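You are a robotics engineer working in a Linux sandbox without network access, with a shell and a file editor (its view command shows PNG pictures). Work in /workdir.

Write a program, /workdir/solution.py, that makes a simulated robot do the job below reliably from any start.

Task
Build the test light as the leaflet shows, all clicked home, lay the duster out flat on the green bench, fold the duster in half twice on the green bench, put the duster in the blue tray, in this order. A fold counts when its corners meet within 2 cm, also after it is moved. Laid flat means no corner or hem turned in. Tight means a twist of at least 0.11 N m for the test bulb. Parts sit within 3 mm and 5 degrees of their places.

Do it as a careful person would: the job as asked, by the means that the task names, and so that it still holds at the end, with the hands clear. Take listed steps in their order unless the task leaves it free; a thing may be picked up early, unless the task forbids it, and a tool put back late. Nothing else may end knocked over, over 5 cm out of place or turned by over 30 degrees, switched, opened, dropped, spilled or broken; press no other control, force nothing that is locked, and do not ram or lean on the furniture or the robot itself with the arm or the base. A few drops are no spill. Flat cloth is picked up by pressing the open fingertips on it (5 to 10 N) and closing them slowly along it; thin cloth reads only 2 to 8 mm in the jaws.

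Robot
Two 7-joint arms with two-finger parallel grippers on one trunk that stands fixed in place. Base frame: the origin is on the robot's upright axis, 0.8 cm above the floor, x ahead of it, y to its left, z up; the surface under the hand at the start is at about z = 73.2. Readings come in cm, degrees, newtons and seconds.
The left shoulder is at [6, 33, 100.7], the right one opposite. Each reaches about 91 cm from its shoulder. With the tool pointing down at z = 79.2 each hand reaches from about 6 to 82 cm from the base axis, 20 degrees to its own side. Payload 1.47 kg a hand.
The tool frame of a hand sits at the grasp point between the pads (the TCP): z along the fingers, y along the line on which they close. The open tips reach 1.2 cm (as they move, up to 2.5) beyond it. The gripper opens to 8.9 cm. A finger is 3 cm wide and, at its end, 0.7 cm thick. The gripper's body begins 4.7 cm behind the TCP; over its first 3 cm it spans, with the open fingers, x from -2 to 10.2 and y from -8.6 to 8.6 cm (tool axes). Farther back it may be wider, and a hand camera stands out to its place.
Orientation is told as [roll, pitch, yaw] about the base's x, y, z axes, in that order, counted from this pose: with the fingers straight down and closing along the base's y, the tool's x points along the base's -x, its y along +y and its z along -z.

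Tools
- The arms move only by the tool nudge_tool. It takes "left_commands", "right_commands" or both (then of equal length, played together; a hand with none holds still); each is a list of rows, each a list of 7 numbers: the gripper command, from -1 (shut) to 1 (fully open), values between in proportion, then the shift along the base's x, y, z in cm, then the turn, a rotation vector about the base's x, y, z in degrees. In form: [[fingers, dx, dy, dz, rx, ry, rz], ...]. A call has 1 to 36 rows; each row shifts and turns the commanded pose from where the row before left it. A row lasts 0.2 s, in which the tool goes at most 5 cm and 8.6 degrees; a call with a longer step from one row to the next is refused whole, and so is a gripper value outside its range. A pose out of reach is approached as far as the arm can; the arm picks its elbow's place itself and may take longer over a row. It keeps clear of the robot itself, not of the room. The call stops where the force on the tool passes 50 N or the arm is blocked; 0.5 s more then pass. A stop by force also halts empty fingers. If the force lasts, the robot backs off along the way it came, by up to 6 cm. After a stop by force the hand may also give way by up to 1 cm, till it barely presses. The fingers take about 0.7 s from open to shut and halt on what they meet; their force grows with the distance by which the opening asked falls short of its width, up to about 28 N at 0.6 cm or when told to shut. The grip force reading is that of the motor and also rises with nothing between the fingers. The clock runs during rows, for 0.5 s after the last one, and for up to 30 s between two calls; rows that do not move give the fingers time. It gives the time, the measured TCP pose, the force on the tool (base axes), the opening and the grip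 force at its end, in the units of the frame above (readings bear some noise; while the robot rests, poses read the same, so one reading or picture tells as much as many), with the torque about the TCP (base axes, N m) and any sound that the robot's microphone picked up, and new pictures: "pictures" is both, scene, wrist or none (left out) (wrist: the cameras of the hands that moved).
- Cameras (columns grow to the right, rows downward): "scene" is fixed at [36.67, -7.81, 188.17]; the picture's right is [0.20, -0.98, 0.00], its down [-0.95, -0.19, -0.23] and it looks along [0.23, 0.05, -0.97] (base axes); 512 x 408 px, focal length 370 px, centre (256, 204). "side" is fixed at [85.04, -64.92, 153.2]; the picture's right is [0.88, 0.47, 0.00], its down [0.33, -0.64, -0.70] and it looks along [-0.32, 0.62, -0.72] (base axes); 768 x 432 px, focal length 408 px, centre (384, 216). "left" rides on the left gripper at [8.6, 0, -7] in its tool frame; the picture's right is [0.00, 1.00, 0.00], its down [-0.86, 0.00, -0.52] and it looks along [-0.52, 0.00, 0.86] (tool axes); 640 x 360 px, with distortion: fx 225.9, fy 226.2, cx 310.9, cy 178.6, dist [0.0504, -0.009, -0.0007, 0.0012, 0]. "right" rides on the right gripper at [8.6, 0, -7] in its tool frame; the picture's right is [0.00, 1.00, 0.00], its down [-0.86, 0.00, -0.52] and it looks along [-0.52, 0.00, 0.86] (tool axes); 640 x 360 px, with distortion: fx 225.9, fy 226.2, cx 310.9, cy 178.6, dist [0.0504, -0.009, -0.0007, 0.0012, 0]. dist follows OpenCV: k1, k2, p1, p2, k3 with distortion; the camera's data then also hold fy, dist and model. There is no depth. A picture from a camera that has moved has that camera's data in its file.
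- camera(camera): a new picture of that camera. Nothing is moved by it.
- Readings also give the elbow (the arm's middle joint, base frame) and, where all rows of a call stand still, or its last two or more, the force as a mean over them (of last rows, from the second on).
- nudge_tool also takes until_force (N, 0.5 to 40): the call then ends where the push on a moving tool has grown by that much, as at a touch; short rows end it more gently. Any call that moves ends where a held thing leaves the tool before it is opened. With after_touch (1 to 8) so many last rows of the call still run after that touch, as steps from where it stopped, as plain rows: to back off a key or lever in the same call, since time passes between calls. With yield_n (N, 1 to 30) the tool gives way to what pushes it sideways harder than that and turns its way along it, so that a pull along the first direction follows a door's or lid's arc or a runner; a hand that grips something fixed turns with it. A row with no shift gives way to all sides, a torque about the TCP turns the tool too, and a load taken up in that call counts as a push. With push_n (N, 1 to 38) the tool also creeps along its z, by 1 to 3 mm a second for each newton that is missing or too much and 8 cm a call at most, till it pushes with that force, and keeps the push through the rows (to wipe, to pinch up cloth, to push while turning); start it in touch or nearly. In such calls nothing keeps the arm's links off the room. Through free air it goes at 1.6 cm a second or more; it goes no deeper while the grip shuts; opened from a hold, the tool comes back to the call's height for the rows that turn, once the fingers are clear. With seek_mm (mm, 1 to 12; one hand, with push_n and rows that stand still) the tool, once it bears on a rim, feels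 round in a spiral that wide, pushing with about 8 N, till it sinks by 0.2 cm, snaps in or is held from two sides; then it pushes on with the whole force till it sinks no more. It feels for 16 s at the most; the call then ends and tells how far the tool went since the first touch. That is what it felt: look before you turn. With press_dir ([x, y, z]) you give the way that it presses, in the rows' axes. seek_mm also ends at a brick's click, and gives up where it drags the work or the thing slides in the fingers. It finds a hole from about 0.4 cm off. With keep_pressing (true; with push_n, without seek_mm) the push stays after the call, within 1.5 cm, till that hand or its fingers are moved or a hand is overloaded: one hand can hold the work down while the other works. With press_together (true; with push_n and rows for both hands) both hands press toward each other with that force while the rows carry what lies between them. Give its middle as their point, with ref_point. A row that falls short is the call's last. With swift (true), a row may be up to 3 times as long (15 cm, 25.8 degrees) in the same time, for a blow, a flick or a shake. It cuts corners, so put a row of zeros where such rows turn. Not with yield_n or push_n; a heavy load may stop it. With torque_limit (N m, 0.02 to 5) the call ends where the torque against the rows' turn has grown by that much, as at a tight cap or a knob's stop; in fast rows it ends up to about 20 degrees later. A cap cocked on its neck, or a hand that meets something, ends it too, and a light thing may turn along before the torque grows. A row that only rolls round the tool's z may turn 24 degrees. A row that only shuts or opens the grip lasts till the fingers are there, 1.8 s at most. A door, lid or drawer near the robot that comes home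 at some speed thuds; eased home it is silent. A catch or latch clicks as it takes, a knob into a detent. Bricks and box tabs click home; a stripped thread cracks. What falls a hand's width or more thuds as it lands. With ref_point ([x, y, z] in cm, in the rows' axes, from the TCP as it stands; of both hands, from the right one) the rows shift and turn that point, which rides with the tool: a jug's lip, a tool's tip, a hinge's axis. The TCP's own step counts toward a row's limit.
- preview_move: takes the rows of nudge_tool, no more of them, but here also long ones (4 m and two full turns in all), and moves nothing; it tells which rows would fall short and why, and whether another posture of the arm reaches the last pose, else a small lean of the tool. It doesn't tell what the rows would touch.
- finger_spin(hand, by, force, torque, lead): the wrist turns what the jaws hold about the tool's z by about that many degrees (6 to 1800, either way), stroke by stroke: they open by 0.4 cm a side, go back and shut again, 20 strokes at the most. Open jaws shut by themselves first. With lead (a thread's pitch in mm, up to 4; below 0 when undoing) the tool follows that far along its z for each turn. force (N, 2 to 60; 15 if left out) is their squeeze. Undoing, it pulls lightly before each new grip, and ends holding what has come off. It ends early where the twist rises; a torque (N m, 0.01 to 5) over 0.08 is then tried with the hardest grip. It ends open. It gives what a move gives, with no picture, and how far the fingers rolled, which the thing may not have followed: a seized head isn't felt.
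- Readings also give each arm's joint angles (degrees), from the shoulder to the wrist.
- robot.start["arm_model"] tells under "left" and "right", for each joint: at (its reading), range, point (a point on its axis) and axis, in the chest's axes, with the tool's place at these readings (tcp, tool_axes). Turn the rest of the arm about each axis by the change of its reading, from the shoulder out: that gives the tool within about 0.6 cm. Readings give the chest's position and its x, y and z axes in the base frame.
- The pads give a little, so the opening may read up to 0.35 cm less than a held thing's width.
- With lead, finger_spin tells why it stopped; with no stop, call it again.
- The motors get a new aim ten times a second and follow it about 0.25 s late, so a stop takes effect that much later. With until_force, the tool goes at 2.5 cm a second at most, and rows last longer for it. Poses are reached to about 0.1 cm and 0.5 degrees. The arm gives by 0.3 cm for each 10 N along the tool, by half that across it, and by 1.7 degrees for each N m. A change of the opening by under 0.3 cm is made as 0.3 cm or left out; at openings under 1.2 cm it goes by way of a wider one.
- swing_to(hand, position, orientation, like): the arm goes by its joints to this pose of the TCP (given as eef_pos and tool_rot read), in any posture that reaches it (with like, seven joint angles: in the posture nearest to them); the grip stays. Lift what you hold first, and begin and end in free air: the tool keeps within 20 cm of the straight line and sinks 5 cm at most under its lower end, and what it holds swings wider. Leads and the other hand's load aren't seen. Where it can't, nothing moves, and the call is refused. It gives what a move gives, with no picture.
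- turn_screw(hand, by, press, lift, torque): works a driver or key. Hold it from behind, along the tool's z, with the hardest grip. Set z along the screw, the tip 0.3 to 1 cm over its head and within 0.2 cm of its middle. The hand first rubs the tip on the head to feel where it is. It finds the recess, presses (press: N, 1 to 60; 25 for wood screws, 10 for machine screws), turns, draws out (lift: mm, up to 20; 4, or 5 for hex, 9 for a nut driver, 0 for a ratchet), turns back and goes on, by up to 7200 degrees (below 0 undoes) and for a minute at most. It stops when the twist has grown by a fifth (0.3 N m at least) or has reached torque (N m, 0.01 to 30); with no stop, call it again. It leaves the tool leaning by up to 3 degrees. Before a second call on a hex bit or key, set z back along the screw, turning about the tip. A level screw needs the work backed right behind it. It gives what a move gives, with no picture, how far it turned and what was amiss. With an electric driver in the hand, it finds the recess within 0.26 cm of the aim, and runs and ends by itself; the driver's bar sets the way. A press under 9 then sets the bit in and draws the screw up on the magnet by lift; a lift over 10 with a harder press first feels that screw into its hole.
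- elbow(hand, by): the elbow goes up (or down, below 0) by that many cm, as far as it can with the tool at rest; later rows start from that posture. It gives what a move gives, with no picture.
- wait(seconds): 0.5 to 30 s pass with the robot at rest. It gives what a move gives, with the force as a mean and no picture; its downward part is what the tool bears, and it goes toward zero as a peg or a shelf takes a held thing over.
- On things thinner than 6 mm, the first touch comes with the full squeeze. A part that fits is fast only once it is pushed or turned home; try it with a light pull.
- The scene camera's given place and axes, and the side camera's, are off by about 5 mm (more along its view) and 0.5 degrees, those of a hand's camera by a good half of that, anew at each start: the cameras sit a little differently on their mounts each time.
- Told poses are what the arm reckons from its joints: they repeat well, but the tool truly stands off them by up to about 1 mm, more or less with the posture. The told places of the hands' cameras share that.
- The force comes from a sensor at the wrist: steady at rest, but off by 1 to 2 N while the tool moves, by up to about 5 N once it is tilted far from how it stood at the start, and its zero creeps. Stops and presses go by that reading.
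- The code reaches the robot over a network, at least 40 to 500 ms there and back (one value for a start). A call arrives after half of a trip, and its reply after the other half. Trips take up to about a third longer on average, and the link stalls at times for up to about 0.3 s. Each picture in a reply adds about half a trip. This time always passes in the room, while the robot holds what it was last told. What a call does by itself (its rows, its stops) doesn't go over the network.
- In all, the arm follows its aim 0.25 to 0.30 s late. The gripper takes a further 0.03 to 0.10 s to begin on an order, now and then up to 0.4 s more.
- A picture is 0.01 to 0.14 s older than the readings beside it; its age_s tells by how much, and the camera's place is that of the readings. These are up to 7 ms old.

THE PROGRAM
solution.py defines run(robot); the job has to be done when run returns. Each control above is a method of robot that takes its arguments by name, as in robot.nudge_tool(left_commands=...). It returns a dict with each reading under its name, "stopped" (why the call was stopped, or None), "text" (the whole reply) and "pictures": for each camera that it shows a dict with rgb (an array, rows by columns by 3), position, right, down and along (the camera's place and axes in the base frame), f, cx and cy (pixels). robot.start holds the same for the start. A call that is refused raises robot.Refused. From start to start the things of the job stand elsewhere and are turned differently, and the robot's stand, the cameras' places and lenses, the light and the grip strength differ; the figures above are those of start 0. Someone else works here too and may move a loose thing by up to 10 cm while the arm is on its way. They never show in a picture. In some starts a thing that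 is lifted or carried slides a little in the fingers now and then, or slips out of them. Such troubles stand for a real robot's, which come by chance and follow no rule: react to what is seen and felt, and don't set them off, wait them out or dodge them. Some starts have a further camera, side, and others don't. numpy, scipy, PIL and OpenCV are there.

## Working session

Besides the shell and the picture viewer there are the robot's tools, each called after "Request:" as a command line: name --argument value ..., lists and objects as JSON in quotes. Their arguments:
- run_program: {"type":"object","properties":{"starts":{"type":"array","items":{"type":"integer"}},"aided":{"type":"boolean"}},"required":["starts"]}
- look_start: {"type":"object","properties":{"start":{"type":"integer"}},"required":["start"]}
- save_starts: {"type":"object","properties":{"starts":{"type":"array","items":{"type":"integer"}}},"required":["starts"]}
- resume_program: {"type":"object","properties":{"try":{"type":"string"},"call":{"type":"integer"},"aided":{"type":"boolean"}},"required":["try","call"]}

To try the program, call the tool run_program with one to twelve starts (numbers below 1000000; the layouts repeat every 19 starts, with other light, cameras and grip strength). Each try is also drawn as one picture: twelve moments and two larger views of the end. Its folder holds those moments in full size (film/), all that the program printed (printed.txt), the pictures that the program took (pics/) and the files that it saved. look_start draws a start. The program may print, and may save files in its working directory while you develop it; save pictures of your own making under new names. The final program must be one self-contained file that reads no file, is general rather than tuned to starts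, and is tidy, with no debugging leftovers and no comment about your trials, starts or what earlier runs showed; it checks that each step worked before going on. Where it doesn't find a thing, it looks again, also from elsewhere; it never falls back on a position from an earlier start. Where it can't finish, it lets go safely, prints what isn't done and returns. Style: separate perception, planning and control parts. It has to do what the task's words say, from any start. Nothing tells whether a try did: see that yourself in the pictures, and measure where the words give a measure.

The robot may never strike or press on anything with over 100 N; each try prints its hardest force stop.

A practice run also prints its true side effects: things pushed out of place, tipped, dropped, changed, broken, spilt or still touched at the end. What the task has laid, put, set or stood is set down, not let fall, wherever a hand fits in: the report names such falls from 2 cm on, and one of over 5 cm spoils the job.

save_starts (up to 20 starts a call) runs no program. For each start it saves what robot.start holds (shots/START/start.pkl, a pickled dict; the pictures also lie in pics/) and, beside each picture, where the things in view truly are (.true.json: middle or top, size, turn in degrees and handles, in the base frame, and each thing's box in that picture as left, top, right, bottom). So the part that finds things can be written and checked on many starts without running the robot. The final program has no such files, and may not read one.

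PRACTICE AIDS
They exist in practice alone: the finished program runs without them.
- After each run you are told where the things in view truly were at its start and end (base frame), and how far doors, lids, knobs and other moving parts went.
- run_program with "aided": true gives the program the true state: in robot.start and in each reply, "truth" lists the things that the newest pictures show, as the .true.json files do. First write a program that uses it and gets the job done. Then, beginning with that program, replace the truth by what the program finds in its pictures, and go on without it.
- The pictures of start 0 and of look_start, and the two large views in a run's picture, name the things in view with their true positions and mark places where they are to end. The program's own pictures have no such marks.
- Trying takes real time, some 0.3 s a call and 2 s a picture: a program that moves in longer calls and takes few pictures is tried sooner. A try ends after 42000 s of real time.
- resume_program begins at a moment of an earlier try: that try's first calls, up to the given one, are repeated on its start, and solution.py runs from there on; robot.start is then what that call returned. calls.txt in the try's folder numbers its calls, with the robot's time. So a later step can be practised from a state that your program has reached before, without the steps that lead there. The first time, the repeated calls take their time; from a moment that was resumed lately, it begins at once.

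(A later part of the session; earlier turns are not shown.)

View /workdir/m.png

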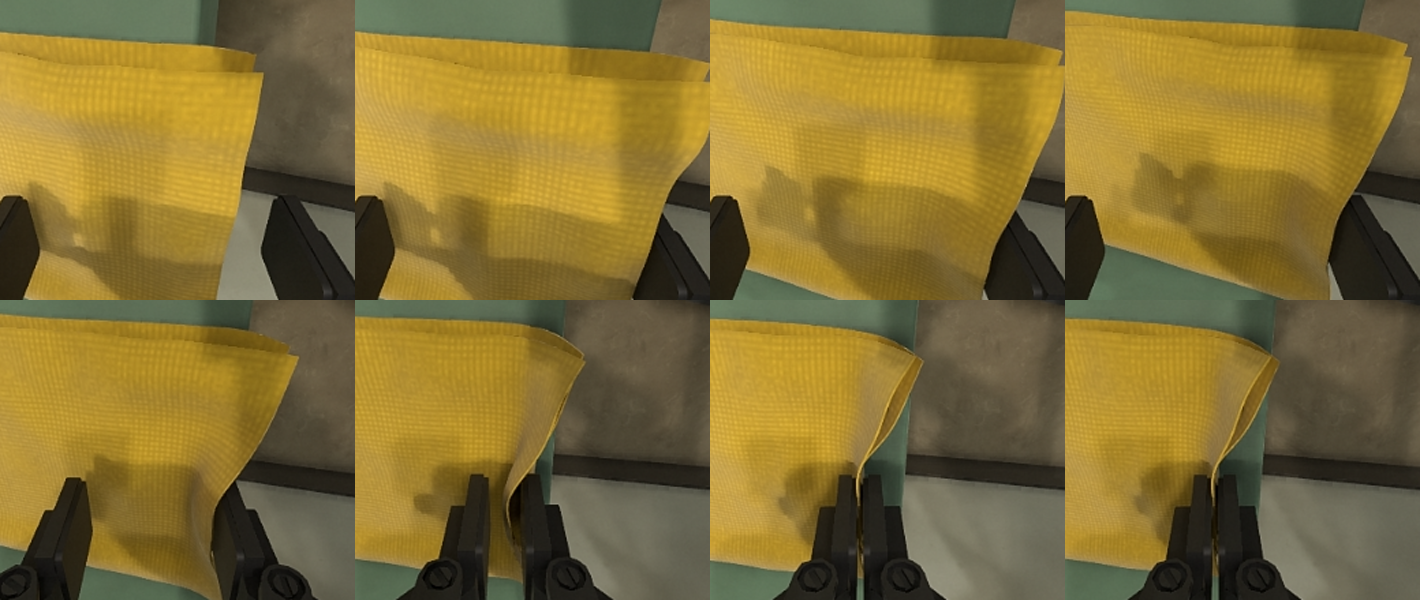

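```bash
cd /workdir && cat > dev/v.py <<'E'
LIMIT[0]=600; RESUME={10:'113_start10/c35'}; STOP=2; SHOTS=(); STEPWISE=1
Carry.SCOOP = [(-0.8, 5, 28, 8.8), (-0.8, -3.1, 28, 8.8), (OVERHANG - 0.3, -3.1, 28, 8.8), (OVERHANG - 0.3, 0.9, 28, 8.8),
             (3.1, 1.3, 14, 1.3), (3.6, 1.3, 14, 0), (3.7, 1.4, 14, 0)]
E
./build.sh dev/trace.py dev/x1.py dev/steps.py dev/v.py
```

```text
(no output)
```

Request:
resume_program --try "113_start10" --call 140 --aided true

```text
start 10: the program ran to its end; ended at 866 s after 335 calls; force stops 0; side effects: wl duster is still touched; picture: runs/118_start10/film.png
truly, at the start (base frame, cm): skirt ring middle [42.9, -14.4, 73.9], turned -165.0 degrees; bulb holder middle [73.3, -5.7, 75.0], turned 55.0 degrees; test bulb middle [46.6, 0.5, 75.0], turned 160.0 degrees; switch module middle [69.5, -13.2, 74.2], turned 115.0 degrees; fuse bridge middle [62.4, 3.1, 73.7], turned 36.0 degrees; pilot neon middle [49.5, -9.0, 73.7], turned 156.0 degrees; probe terminal middle [60.5, -23.7, 73.7], turned 92.0 degrees; duster middle [54.9, 20.9, 74.7], its own corners [[49.1, 29.4, 73.1], [50.1, 19.6, 73.2], [55.7, 14.1, 75.4], [60.2, 25.5, 73.1]], 30% lying open; green bench top [65.2, -29.4, 73.0], turned -98.0 degrees; blue tray top [61.2, 45.5, 73.4], turned -98.0 degrees; solder reel middle [50.1, -39.3, 77.4], turned -98.0 degrees; folded beige shorts middle [46.5, -41.3, 75.4], turned -97.0 degrees; folded beige shorts middle [44.5, -42.5, 73.8], turned -100.0 degrees; leaflet middle [89.4, -8.0, 86.3], turned -93.0 degrees; red tape middle [42.4, -46.7, 77.2], turned -98.0 degrees; dish middle [67.5, -47.9, 74.1], turned -98.0 degrees
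truly, at the end (base frame, cm): skirt ring middle [42.9, -14.4, 73.9], turned -165.0 degrees; bulb holder middle [73.3, -5.7, 75.0], turned 55.0 degrees; test bulb middle [47.5, -0.3, 75.0], turned -90.0 degrees; switch module middle [69.5, -13.2, 74.2], turned 115.0 degrees; fuse bridge middle [63.0, 1.5, 73.7], turned 1.0 degrees; pilot neon middle [49.5, -9.0, 73.7], turned 156.0 degrees; probe terminal middle [60.5, -23.7, 73.7], turned 92.0 degrees; duster middle [49.2, 17.8, 73.2], its own corners [[34.6, 13.7, 72.9], [61.3, 9.9, 73.2], [61.8, 9.2, 73.1], [34.8, 13.3, 72.7]], 51% lying open; green bench top [65.2, -29.4, 73.0], turned -98.0 degrees; blue tray top [61.2, 45.5, 73.4], turned -98.0 degrees; red tape middle [42.4, -46.7, 77.2], turned -98.0 degrees; folded beige shorts middle [46.5, -41.3, 75.4], turned -97.0 degrees; solder reel middle [50.1, -39.3, 77.4], turned -98.0 degrees; folded beige shorts middle [44.5, -42.5, 73.8], turned -100.0 degrees; blue tray middle [61.2, 45.5, 74.4], turned -98.0 degrees; dish middle [67.5, -47.9, 74.1], turned -98.0 degrees
```

```bash
cd /workdir && R=$(ls runs | tail -1); ./lg.sh $R 20 | grep -v "st [0-4]"; python dev/tile.py "runs/$R/shot*_[pc]*.png"
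```

```text
look 10 #282 f1 0.87 v32 1 a1.00 -10.3 26.  13.7 13.2 27.8 27.8 -6.4 -6.3 -7.0 -6.8 13.8 -13.1 -13.7 13.5 oh1.4/1.3
look 10 #291 f1 0.87 v33 1 a1.00 -10.2 26.  13.7 13.2 27.8 27.8 -6.4 -6.4 -7.0 -6.8 13.8 -13.1 -13.7 13.6 oh1.4/1.3
look 10 #300 f1 0.87 v34 1 a1.00 -10.2 26.  13.7 13.2 27.8 27.8 -6.4 -6.3 -7.0 -6.8 13.8 -13.1 -13.7 13.6 oh1.4/1.3
look 10 #309 f1 0.87 v35 1 a1.00 -10.3 26.  13.7 13.2 27.7 27.8 -6.4 -6.3 -7.0 -6.8 13.8 -13.1 -13.7 13.5 oh1.4/1.3
look 10 #318 f1 0.87 v36 1 a1.00 -10.2 26.  13.6 13.3 27.8 27.7 -6.3 -6.4 -7.0 -6.7 13.8 -13.0 -13.6 13.6 oh1.4/1.3
look 10 #327 f1 0.81 v37 1 a1.00 -10.2 26.  13.6 13.4 27.8 27.8 -6.4 -6.3 -6.9 -6.8 13.8 -13.2 -13.7 13.6 oh1.4/1.3
EXC end in zipself.hands *pair
 for pair in zippath path1: **options
e "solution.py" line 1403 in play
top = self.link.call"nudge_tool" **commands **options"stopped"
 ~~~~~~~~~~~~~~^^^^^^^^^^^^^^^^^^^^^^^^^^^^^^^^^^^^^
e "solution.py" line 2248 in g
=fself*a**k
e "solution.py" line 2248 in g
=fself*a**k
e "solution.py" line 2209 in _logged
f time.time-LIMIT1>LIMIT0: raise TimeoutErrorwatchdog
 ^^^^^^^^^^^^^^^^^^^^^^^^^^^^^^
utError: watchdog
Traceback (most recent call last):
  File "/workdir/dev/tile.py", line 3, in <module>
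    h,w=ims[0].shape[:2]; ims=[cv2.resize(m,(w,h)) for m in ims]; ims+=[0*ims[0]]*(-len(ims)%n)
        ~~~^^^
IndexError: list index out of range
```

View /workdir/m.png

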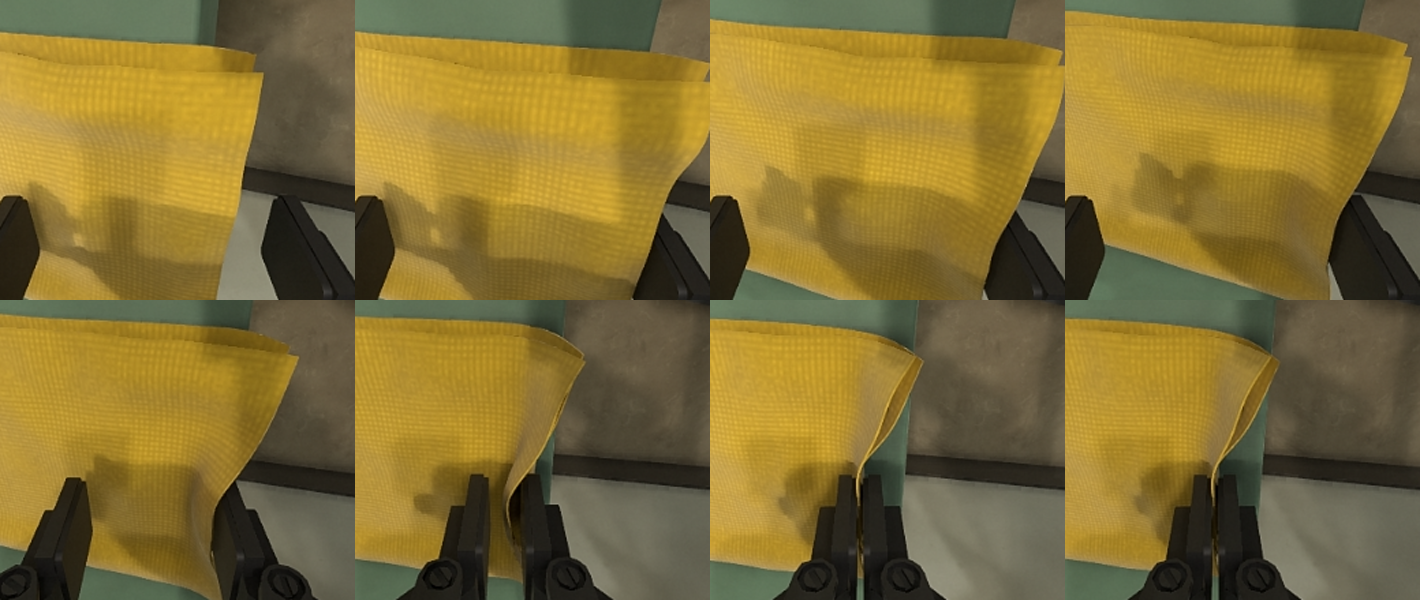

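```bash
cd /workdir && cat >> dev/steps.py <<'E'
def use_scoop(S):
    global plan_second_fold
    _ps=plan_second_fold
    def plan_second_fold(scene,hands,ends):
        c=_ps(scene,hands,ends)
        if c:
            c.poses[:7]=hem_poses(np.array([scene.low[0]-OVERHANG,ends[0,1],0]),unit(ends[1]-ends[0]),azimuth_and_lean(c.poses[0])[0],S); c.openings[:7]=np.array(S)[:,3]
        return c
E
cat > dev/v.py <<'E'
LIMIT[0]=200; RESUME={10:'113_start10/c35'}; STOP=2; SHOTS=(); STEPWISE=1
use_scoop([(-0.8, 5, 28, 8.8), (-0.8, -3.1, 28, 8.8), (OVERHANG - 0.3, -3.1, 28, 8.8), (OVERHANG - 0.3, 0.9, 28, 8.8),
             (3.1, 1.3, 14, 1.3), (3.6, 1.3, 14, 0), (3.7, 1.4, 14, 0)])
E
./build.sh dev/trace.py dev/x1.py dev/steps.py dev/v.py
```

```text
(no output)
```

Request:
resume_program --try "113_start10" --call 140 --aided true

```text
start 10: the program ran to its end; ended at 343 s after 41 calls; force stops 0; side effects: none; picture: runs/119_start10/film.png
truly, at the start (base frame, cm): skirt ring middle [42.9, -14.4, 73.9], turned -165.0 degrees; bulb holder middle [73.3, -5.7, 75.0], turned 55.0 degrees; test bulb middle [46.6, 0.5, 75.0], turned 160.0 degrees; switch module middle [69.5, -13.2, 74.2], turned 115.0 degrees; fuse bridge middle [62.4, 3.1, 73.7], turned 36.0 degrees; pilot neon middle [49.5, -9.0, 73.7], turned 156.0 degrees; probe terminal middle [60.5, -23.7, 73.7], turned 92.0 degrees; duster middle [54.9, 20.9, 74.7], its own corners [[49.1, 29.4, 73.1], [50.1, 19.6, 73.2], [55.7, 14.1, 75.4], [60.2, 25.5, 73.1]], 30% lying open; green bench top [65.2, -29.4, 73.0], turned -98.0 degrees; blue tray top [61.2, 45.5, 73.4], turned -98.0 degrees; solder reel middle [50.1, -39.3, 77.4], turned -98.0 degrees; folded beige shorts middle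 [46.5, -41.3, 75.4], turned -97.0 degrees; folded beige shorts middle [44.5, -42.5, 73.8], turned -100.0 degrees; leaflet middle [89.4, -8.0, 86.3], turned -93.0 degrees; red tape middle [42.4, -46.7, 77.2], turned -98.0 degrees; dish middle [67.5, -47.9, 74.1], turned -98.0 degrees
truly, at the end (base frame, cm): skirt ring middle [42.9, -14.4, 73.9], turned -165.0 degrees; bulb holder middle [73.3, -5.7, 75.0], turned 55.0 degrees; test bulb middle [47.5, -0.3, 75.0], turned -90.0 degrees; switch module middle [69.5, -13.2, 74.2], turned 115.0 degrees; fuse bridge middle [63.0, 1.5, 73.7], turned 1.0 degrees; pilot neon middle [49.5, -9.0, 73.7], turned 156.0 degrees; probe terminal middle [60.5, -23.7, 73.7], turned 92.0 degrees; duster middle [53.1, 15.1, 73.4], its own corners [[58.7, 7.6, 74.7], [58.3, 8.4, 73.2], [58.5, 7.8, 73.1], [57.5, 7.7, 74.8]], 26% lying open; green bench top [65.2, -29.4, 73.0], turned -98.0 degrees; blue tray top [61.2, 45.5, 73.4], turned -98.0 degrees; red tape middle [42.4, -46.7, 77.2], turned -98.0 degrees; folded beige shorts middle [46.5, -41.3, 75.4], turned -97.0 degrees; solder reel middle [50.1, -39.3, 77.4], turned -98.0 degrees; blue tray middle [61.2, 45.5, 74.4], turned -98.0 degrees; folded beige shorts middle [44.5, -42.5, 73.8], turned -100.0 degrees; dish middle [67.5, -47.9, 74.1], turned -98.0 degrees
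```

```bash
cd /workdir && R=$(ls runs | tail -1); ./lg.sh $R 20 | grep -v "st [0-4]"; python dev/tile.py "runs/$R/shot*_[pc]*.png"
```

```text
look 10 #3 f1 0.95 v1 1 a1.00 -10.2 24.  13.5 13.1 28. 27.8 -6.4 -6.1 -6.9 -6.8 13.9 -13.2 -13.8 13.6 oh1.4/1.3
 sc 0 8.8 8.89 -24.1 -0.1 -23.8 -0.4
 sc 1 8.8 8.89 -24.1 0.0 -23.9 -0.2
 sc 2 8.8 8.89 -24.1 0.3 -23.9 0.1
 sc 3 5.050000000000001 5.03 -23.8 0.6 -23.6 0.4
 sc 4 1.3 1.33 -23.1 2.4 -23.2 1.6
 sc 5 0.0 0.23 -22.6 2.4 -22.8 1.6
 sc 6 0.0 0.2 -22.5 2.4 -22.8 1.7
 end x-1 2.4 -0.7 1.5 0.1
 st 5  1.6 23.7 4.1 0.7 1.7 0.2 0.2 0.4 0.1 -0.5 1.8
 st 6  0.5 23.7 9.9 0.7 1.7 0.2 0.2 0.4 0.1 -0.5 1.8
look 10 #37 f2 1.97 v12 1 a1.02 -6. 23.7 14.2 14.1 13.6 13.5 -6.7 -6.0 -6.5 -6.8 -6.7 -6.2 -6.5 -5.5
```

View /workdir/m.png

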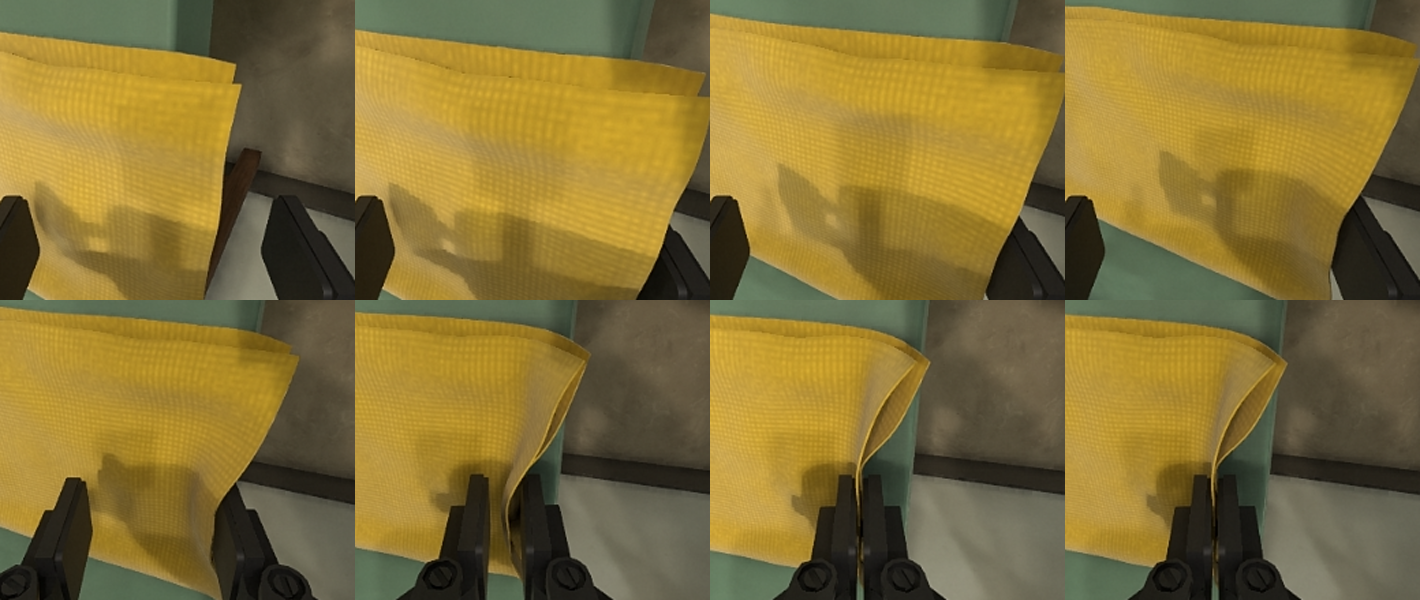

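```bash
cd /workdir && cat dev/w1.py; python - <<'E'
import sys; sys.path.insert(0,'dev'); from ed import *
sub('dev/trace','''(A@(C[:,:2]-d.middle).T).round(1).tolist())''','''np.r_[A@(C[:,:2]-d.middle).T,C.T[2:]].round(1).tolist())''')
E
grep -n "TIME_LIMIT" src/*.py; sed -n 1,257p src/75_build.py
```

```text
RESUME=None; LIMIT[0]=2700
_run=run
def run(robot):
    try:
        if not RESUME: return _run(robot)
        c=load_state(robot,'/workdir/runs/'+RESUME+'.state')
        if c.folder: f=Folder.__new__(Folder); f.cell,f.scene,f.hand=c,c.scene,c.left; f.__dict__.update(c.folder)
        else:
            b=Builder(c)
            for p in KIT:
                if p not in c.scene.fitted: b.fit(p)
            f=Folder(c)
        f.finish()
    except Exception as e: log('EXC',traceback.format_exc()[-600:])
src/10_models.py:5:TIME_LIMIT = 2700  # Seconds on the robot's clock.
src/70_cell.py:15:            if self.link.reading["clock"] > TIME_LIMIT:
class Builder:
    """Fits the parts of the test light, one after another."""

    def __init__(self, cell):
        self.cell, self.scene, self.sounds = cell, cell.scene, cell.link.sounds
        reaches = [length(hand.shoulder[:2] - HOLDER.seat[:2, 3]) for hand in cell.hands]
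        self.main = cell.left if reaches[0] < reaches[1] and reaches[1] > 64 else cell.right
        self.hand, self.doubted, self.heard = cell.use(self.main), [], 0

    def fit(self, part):
        """Works on the part until it is home. One that twice won't click is taken out of its seat and set in again."""
        just_seated, tries = False, 0
        for _ in self.cell.rounds(16):
            try:
                if not just_seated or part in (RING, BULB):
                    self.locate(part)
                just_seated = False
                if is_in_seat(part, self.scene.poses[part]) and tries < 2:
                    tries += 1
                    self.secure(part)
                    return
                if part is BULB and tries:
                    break
                just_seated, tries = self.advance(part), 0
            except Mishap as mishap:
                print(f"The {part.name}: {mishap}; looking again.")
                self.hand.let_go()
        raise Failure(f"the {part.name} can't be fitted")

    def locate(self, part):
        """Looks closely where the part should be and, if it isn't there, ever more widely."""
        searches = ((None, False), (self.hand, False), (self.hand, True), (self.cell.other(self.hand), True))
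        for hand, wide in searches:
            if hand:
                self.hand = self.cell.use(hand)
                self.cell.survey(hand, wide)
            if part in self.scene.poses and self.inspect(part):
                return
        raise Failure(f"the {part.name} is nowhere to be seen")

    def inspect(self, part):
        """Takes close views until it is clear how the part lies. False if it isn't there."""
        pose, views = self.scene.poses[part], []
        on_board = support(part.middle(pose)) > 0
        for side in (None, 0, 180, 90, -90):
            middle = part.middle(pose)
            if not side:
                toward = bearing(pose[:3, 2]) if abs(pose[2, 2]) < 0.7 else self.hand.outward(middle) + 180
            direction = UP if side is None else at_height(heading(toward + side), 1)
            around = slab(*[part.size.max() + 1] * 2, -1, 1) + middle
            try:
                views.append(self.cell.look(self.hand, around, 12.5 + part.size.max() * 0.7, direction))
            except Mishap:
                continue
            finder = self.scene.finder(part, views)
            if on_board and len(views) == 1:
                continue
            if is_in_seat(part, pose):
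                seated = finder.refine(pose, resting=False, stride=0.2)
                if is_in_seat(part, seated) and finder.quality(seated) > 0.6:
                    self.scene.poses[part] = seated
                    return True
            resting, margin = finder.fit(middle)
            if len(views) > 1 and (on_board or finder.quality(resting) < 0.75):
                free = max((finder.refine(finder.refine(guess), resting=False) for guess in (pose, resting)), key=finder.overlap)
                if finder.overlap(free) > 1.05 * finder.overlap(resting):
                    resting, margin = free, 1
            pose = resting
            if finder.quality(pose) < 0.4:
                return False
            top_is_known = len(views) > 2 or not part.is_marked or finder.marks(pose) > 0.3
            if len(views) > 1 and top_is_known and margin > 0.025 and finder.quality(pose) > 0.7:
                break
        self.scene.poses[part] = pose
        return bool(views) and finder.quality(pose) > 0.55

    def advance(self, part):
        """Brings the part one step nearer to its seat with whichever hand can, and tells whether it is in it now."""
        hand, plan = next(((hand, plan) for hand, plan in self.options(part) if plan is not None), (None, None))
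        if plan is None:
            del self.scene.poses[part]
            raise Mishap("there is no way to take it")
        if hand is not self.hand:
            self.hand = self.cell.use(hand)
        elif isinstance(plan, Transfer):
            return self.carry(part, plan)
        else:
            self.drag(part, *plan)
        return False

    def options(self, part):
        """Hands, each with what it can do for the part or with None, the most useful first."""
        hands = self.hand, self.cell.other(self.hand)
        planners = [TransferPlanner(self.scene, hand, part, self.scene.poses[part]) for hand in hands]
        for next_hand, planner in itertools.product((self.main, self.cell.other(self.main)), planners):
            yield planner.hand, planner.step(next_hand)
        for hand in hands:
            yield hand, plan_drag(self.scene, hand, part)
        for planner in planners:
            yield planner.hand, next(planner.relocations(self.main), None)

    def drag(self, part, start, end):
        hand = self.hand
        hand.travel(self.scene.space(), raised(start, 3), 0)
        hand.rest()
        hand.touch(start, 0.3, 0.3)
        hand.bear(4)
        hand.nudge((end - start)[:3, 3], count=8)
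        hand.move(raised(hand.pose, 3), step=1)
        self.scene.poses[part] = shifted(self.scene.poses[part], (end - start)[:3, 3] / 2)

    def carry(self, part, transfer):
        """Takes the part, sets it down and tells whether that was in its seat. If it won't go there, it is put back."""
        hand, space = self.hand, self.scene.space(without=[part])
        self.take(part, transfer)
        load = apply(inverse(transfer.grip), part.skin[::4])
        for goal, into_seat in ((transfer.goal, transfer.into_seat), (transfer.start, False)):
            place, depth = goal @ transfer.grip, part.seat_depth * into_seat
            hand.travel(space, raised(place, depth + 1.5), load=load)
            hand.rest()
            self.check_grip(transfer)
            self.heard = len(self.sounds)
            if self.set_down(part, place, into_seat):
                self.check_grip(transfer)
                hand.fingers(hand.opening + 0.4, *[transfer.width + 0.9] * 2)
                self.scene.poses[part] = goal
                hand.move(raised(hand.pose, 3.5), step=1.5)
                return into_seat
            hand.move(raised(hand.pose, 3), step=1.5)
        raise Mishap("it can't be set down")

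    def take(self, part, transfer):
        """Grips the part and lifts it. A last look may call that off once, if the part seems to have moved."""
        hand, pick = self.hand, transfer.start @ transfer.grip
        hand.travel(self.scene.space(), raised(pick, 3.5), transfer.opening)
        hand.rest()
        finder = self.scene.finder(part, [hand.view()])
        pose = finder.refine(transfer.start, stride=0.2)
        has_moved = finder.quality(pose) < 0.35 or length((pose @ transfer.grip - pick)[:3, 3]) > 0.5
        if has_moved and not any(length(part.middle(transfer.start) - place) < 0.3 for place in self.doubted):
            self.doubted.append(part.middle(transfer.start))
            raise Mishap("it has moved")
        if hand.touch(pick, 0, 0.3, force=5, step=0.5) > 0.3:
            raise Mishap("the fingers met something")
        hand.fingers(transfer.width + 0.4, 0, 0)
        self.check_grip(transfer)
        hand.move(raised(pick, 3.5), step=1.5)

    def check_grip(self, transfer):
        if not 0.72 * transfer.width < self.hand.opening < transfer.width + 0.35:
            raise Mishap("it isn't in the fingers")

    def set_down(self, part, place, into_seat):
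        """Lowers the held part until it bears, and tells whether it got to its place."""
        hand, enough = self.hand, {RING: 0.75, BULB: 1.1}.get(part, 0.36)
        height = hand.touch(place, 1, 0.3, force=2.5)
        if not into_seat:
            return height < 1.2
        for spiral in (4, 8):
            if height > enough:
                hand.fingers(0, 0, 0, push=10, seek_mm=spiral)
                before, height = height, hand.pose[2, 3] - place[2, 3]
                if before - height > 0.5 * part.seat_depth:
                    return height > -0.7
        return -0.7 < height < enough

    def secure(self, part):
        """Clicks or screws home a part that stands in its seat."""
        self.hand = self.cell.use(self.main)
        if part is BULB:
            self.screw_in()
        elif part is not RING:
            self.press_home(part)
        self.scene.poses[part] = TIGHT_BULB if part is BULB else part.seat
        self.scene.fitted.append(part)
        self.heard = len(self.sounds)

    def last_catch(self, since=0):
        """How a catch was last heard to go."""
        return ([None] + self.sounds[since:])[-1]

    def press_home(self, part):
        """Sets the fingertips on the part's top and pushes until it has clicked."""
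        hand, opening = self.hand, 1.4 * (part is HOLDER)
        press = plan_press(self.scene.space([part], board=False), hand, apply(part.seat, UP * part.size[2]), opening)
        hand.travel(self.scene.space(), raised(press, 2), opening)
        hand.rest()
        if not -0.45 < hand.touch(press, 0.6, 0.3) < 0.55:
            raise Mishap("it doesn't stand in its seat")
        hand.bear(41, until=lambda: self.last_catch(self.heard) == "snap")
        hand.bear(3)
        hand.move(raised(hand.pose, 2.5), step=1.5)
        if self.last_catch(self.heard) != "snap":
            raise Mishap("it didn't click home")

    def screw_in(self):
        """Turns the bulb stroke by stroke until it resists a firm twist, and leaves the holder's catch shut."""
        hand = self.hand
        globe, lowest = apply(BULB.seat, UP * GLOBE_HEIGHT), TIGHT_BULB[2, 3] + GLOBE_HEIGHT
        globe[2] = np.clip(apply(self.scene.poses[BULB], UP * GLOBE_HEIGHT)[2], lowest, globe[2])
        stroke = plan_stroke(self.scene.space(without=[BULB]), hand, globe)
        middle, angle = stroke[len(stroke) // 2], 8 * (len(stroke) - 1)
        self.centre_bulb(globe, stroke)
        for _ in self.cell.rounds(1100 // angle + 4):
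            self.grip_bulb(globe, stroke[0], 16)
            height = hand.pose[2, 3]
            stop = hand.nudge(-UP * BULB_PITCH * angle / 360, -UP * angle, len(stroke) - 1, torque_limit=0.08)
            globe[2] = max(globe[2] - height + hand.pose[2, 3], lowest)
            self.release_bulb()
            self.latch_holder(middle)
            if "torque" in stop:
                is_tight = self.wring(globe, middle)
                if self.latch_holder(middle) and is_tight:
                    hand.move(raised(hand.pose, 4), step=1.5)
                    return
        raise Mishap("it doesn't get tight")

    def centre_bulb(self, globe, stroke):
        """Rights a bulb that leans in the holder by turning the loosely closed fingers round it."""
        hand, ends = self.hand, globe_grip(globe + 0.2 * UP, stroke[[-1, 0]])
        hand.travel(self.scene.space(), ends[0], 8)
        hand.fingers(7, 6, 5.4, 4.9, 4.9)
        hand.nudge(twist=UP * 8 * (len(stroke) - 1), count=len(stroke) - 1)

    def grip_bulb(self, globe, rotation, push, until=lambda: False):
        hand = self.hand
        hand.move(globe_grip(globe, rotation))
        hand.rest()
        hand.fingers(4.8, 0, 0)
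        if abs(hand.opening - 2 * GLOBE_RADIUS) > 0.5:
            raise Mishap("it isn't in the fingers")
        hand.bear(push, until)

    def release_bulb(self):
        self.hand.bear(0)
        self.hand.fingers(6, 6)

    def wring(self, globe, rotation):
        """Turns the bulb on in small steps, and tells whether it took clearly more twist than counts as tight."""
        self.grip_bulb(globe, rotation, 24)
        twists = [0]
        while len(twists) < 13 and sum(twists[-2:]) < 3.2 * TIGHT_TWIST:
            self.hand.nudge(twist=-UP * 2.5)
            twists.append(self.hand.twist)
        self.release_bulb()
        return np.mean(twists[-2:]) > 1.3 * TIGHT_TWIST

    def latch_holder(self, rotation):
        """Turning the bulb may spring the holder's catch. This shuts it, with the fingertips on the skirt ring."""
        over_ring = apply(RING.seat, UP * (RING.size[2] + 1.8))
        for angle in (0, 40, -40):
            if self.last_catch() == "pop":
                self.grip_bulb(over_ring, turn(UP * angle) @ rotation, 41, until=lambda: self.last_catch() == "snap")
                self.release_bulb()
        return self.last_catch() == "snap"
```

```bash
cd /workdir && cat > dev/w2.py <<'E'
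class Done(Exception): pass
_l=Folder.look
def look(f):
    d=_l(f)
    if f.folds and not is_folded(d,f.folds): raise Done
    return d
Folder.look=look
LIMIT[0]=3300
E
sed -i "s/except Exception as e: log('EXC',traceback.format_exc()\[-600:\])/except Exception as e: log('EXC',repr(e),[(f.name,f.lineno) for f in traceback.extract_tb(e.__traceback__) if f.name!='g'][-6:])/" dev/w1.py dev/x1.py
./build.sh dev/trace.py dev/w1.py dev/w2.py
```

```text
(no output)
```

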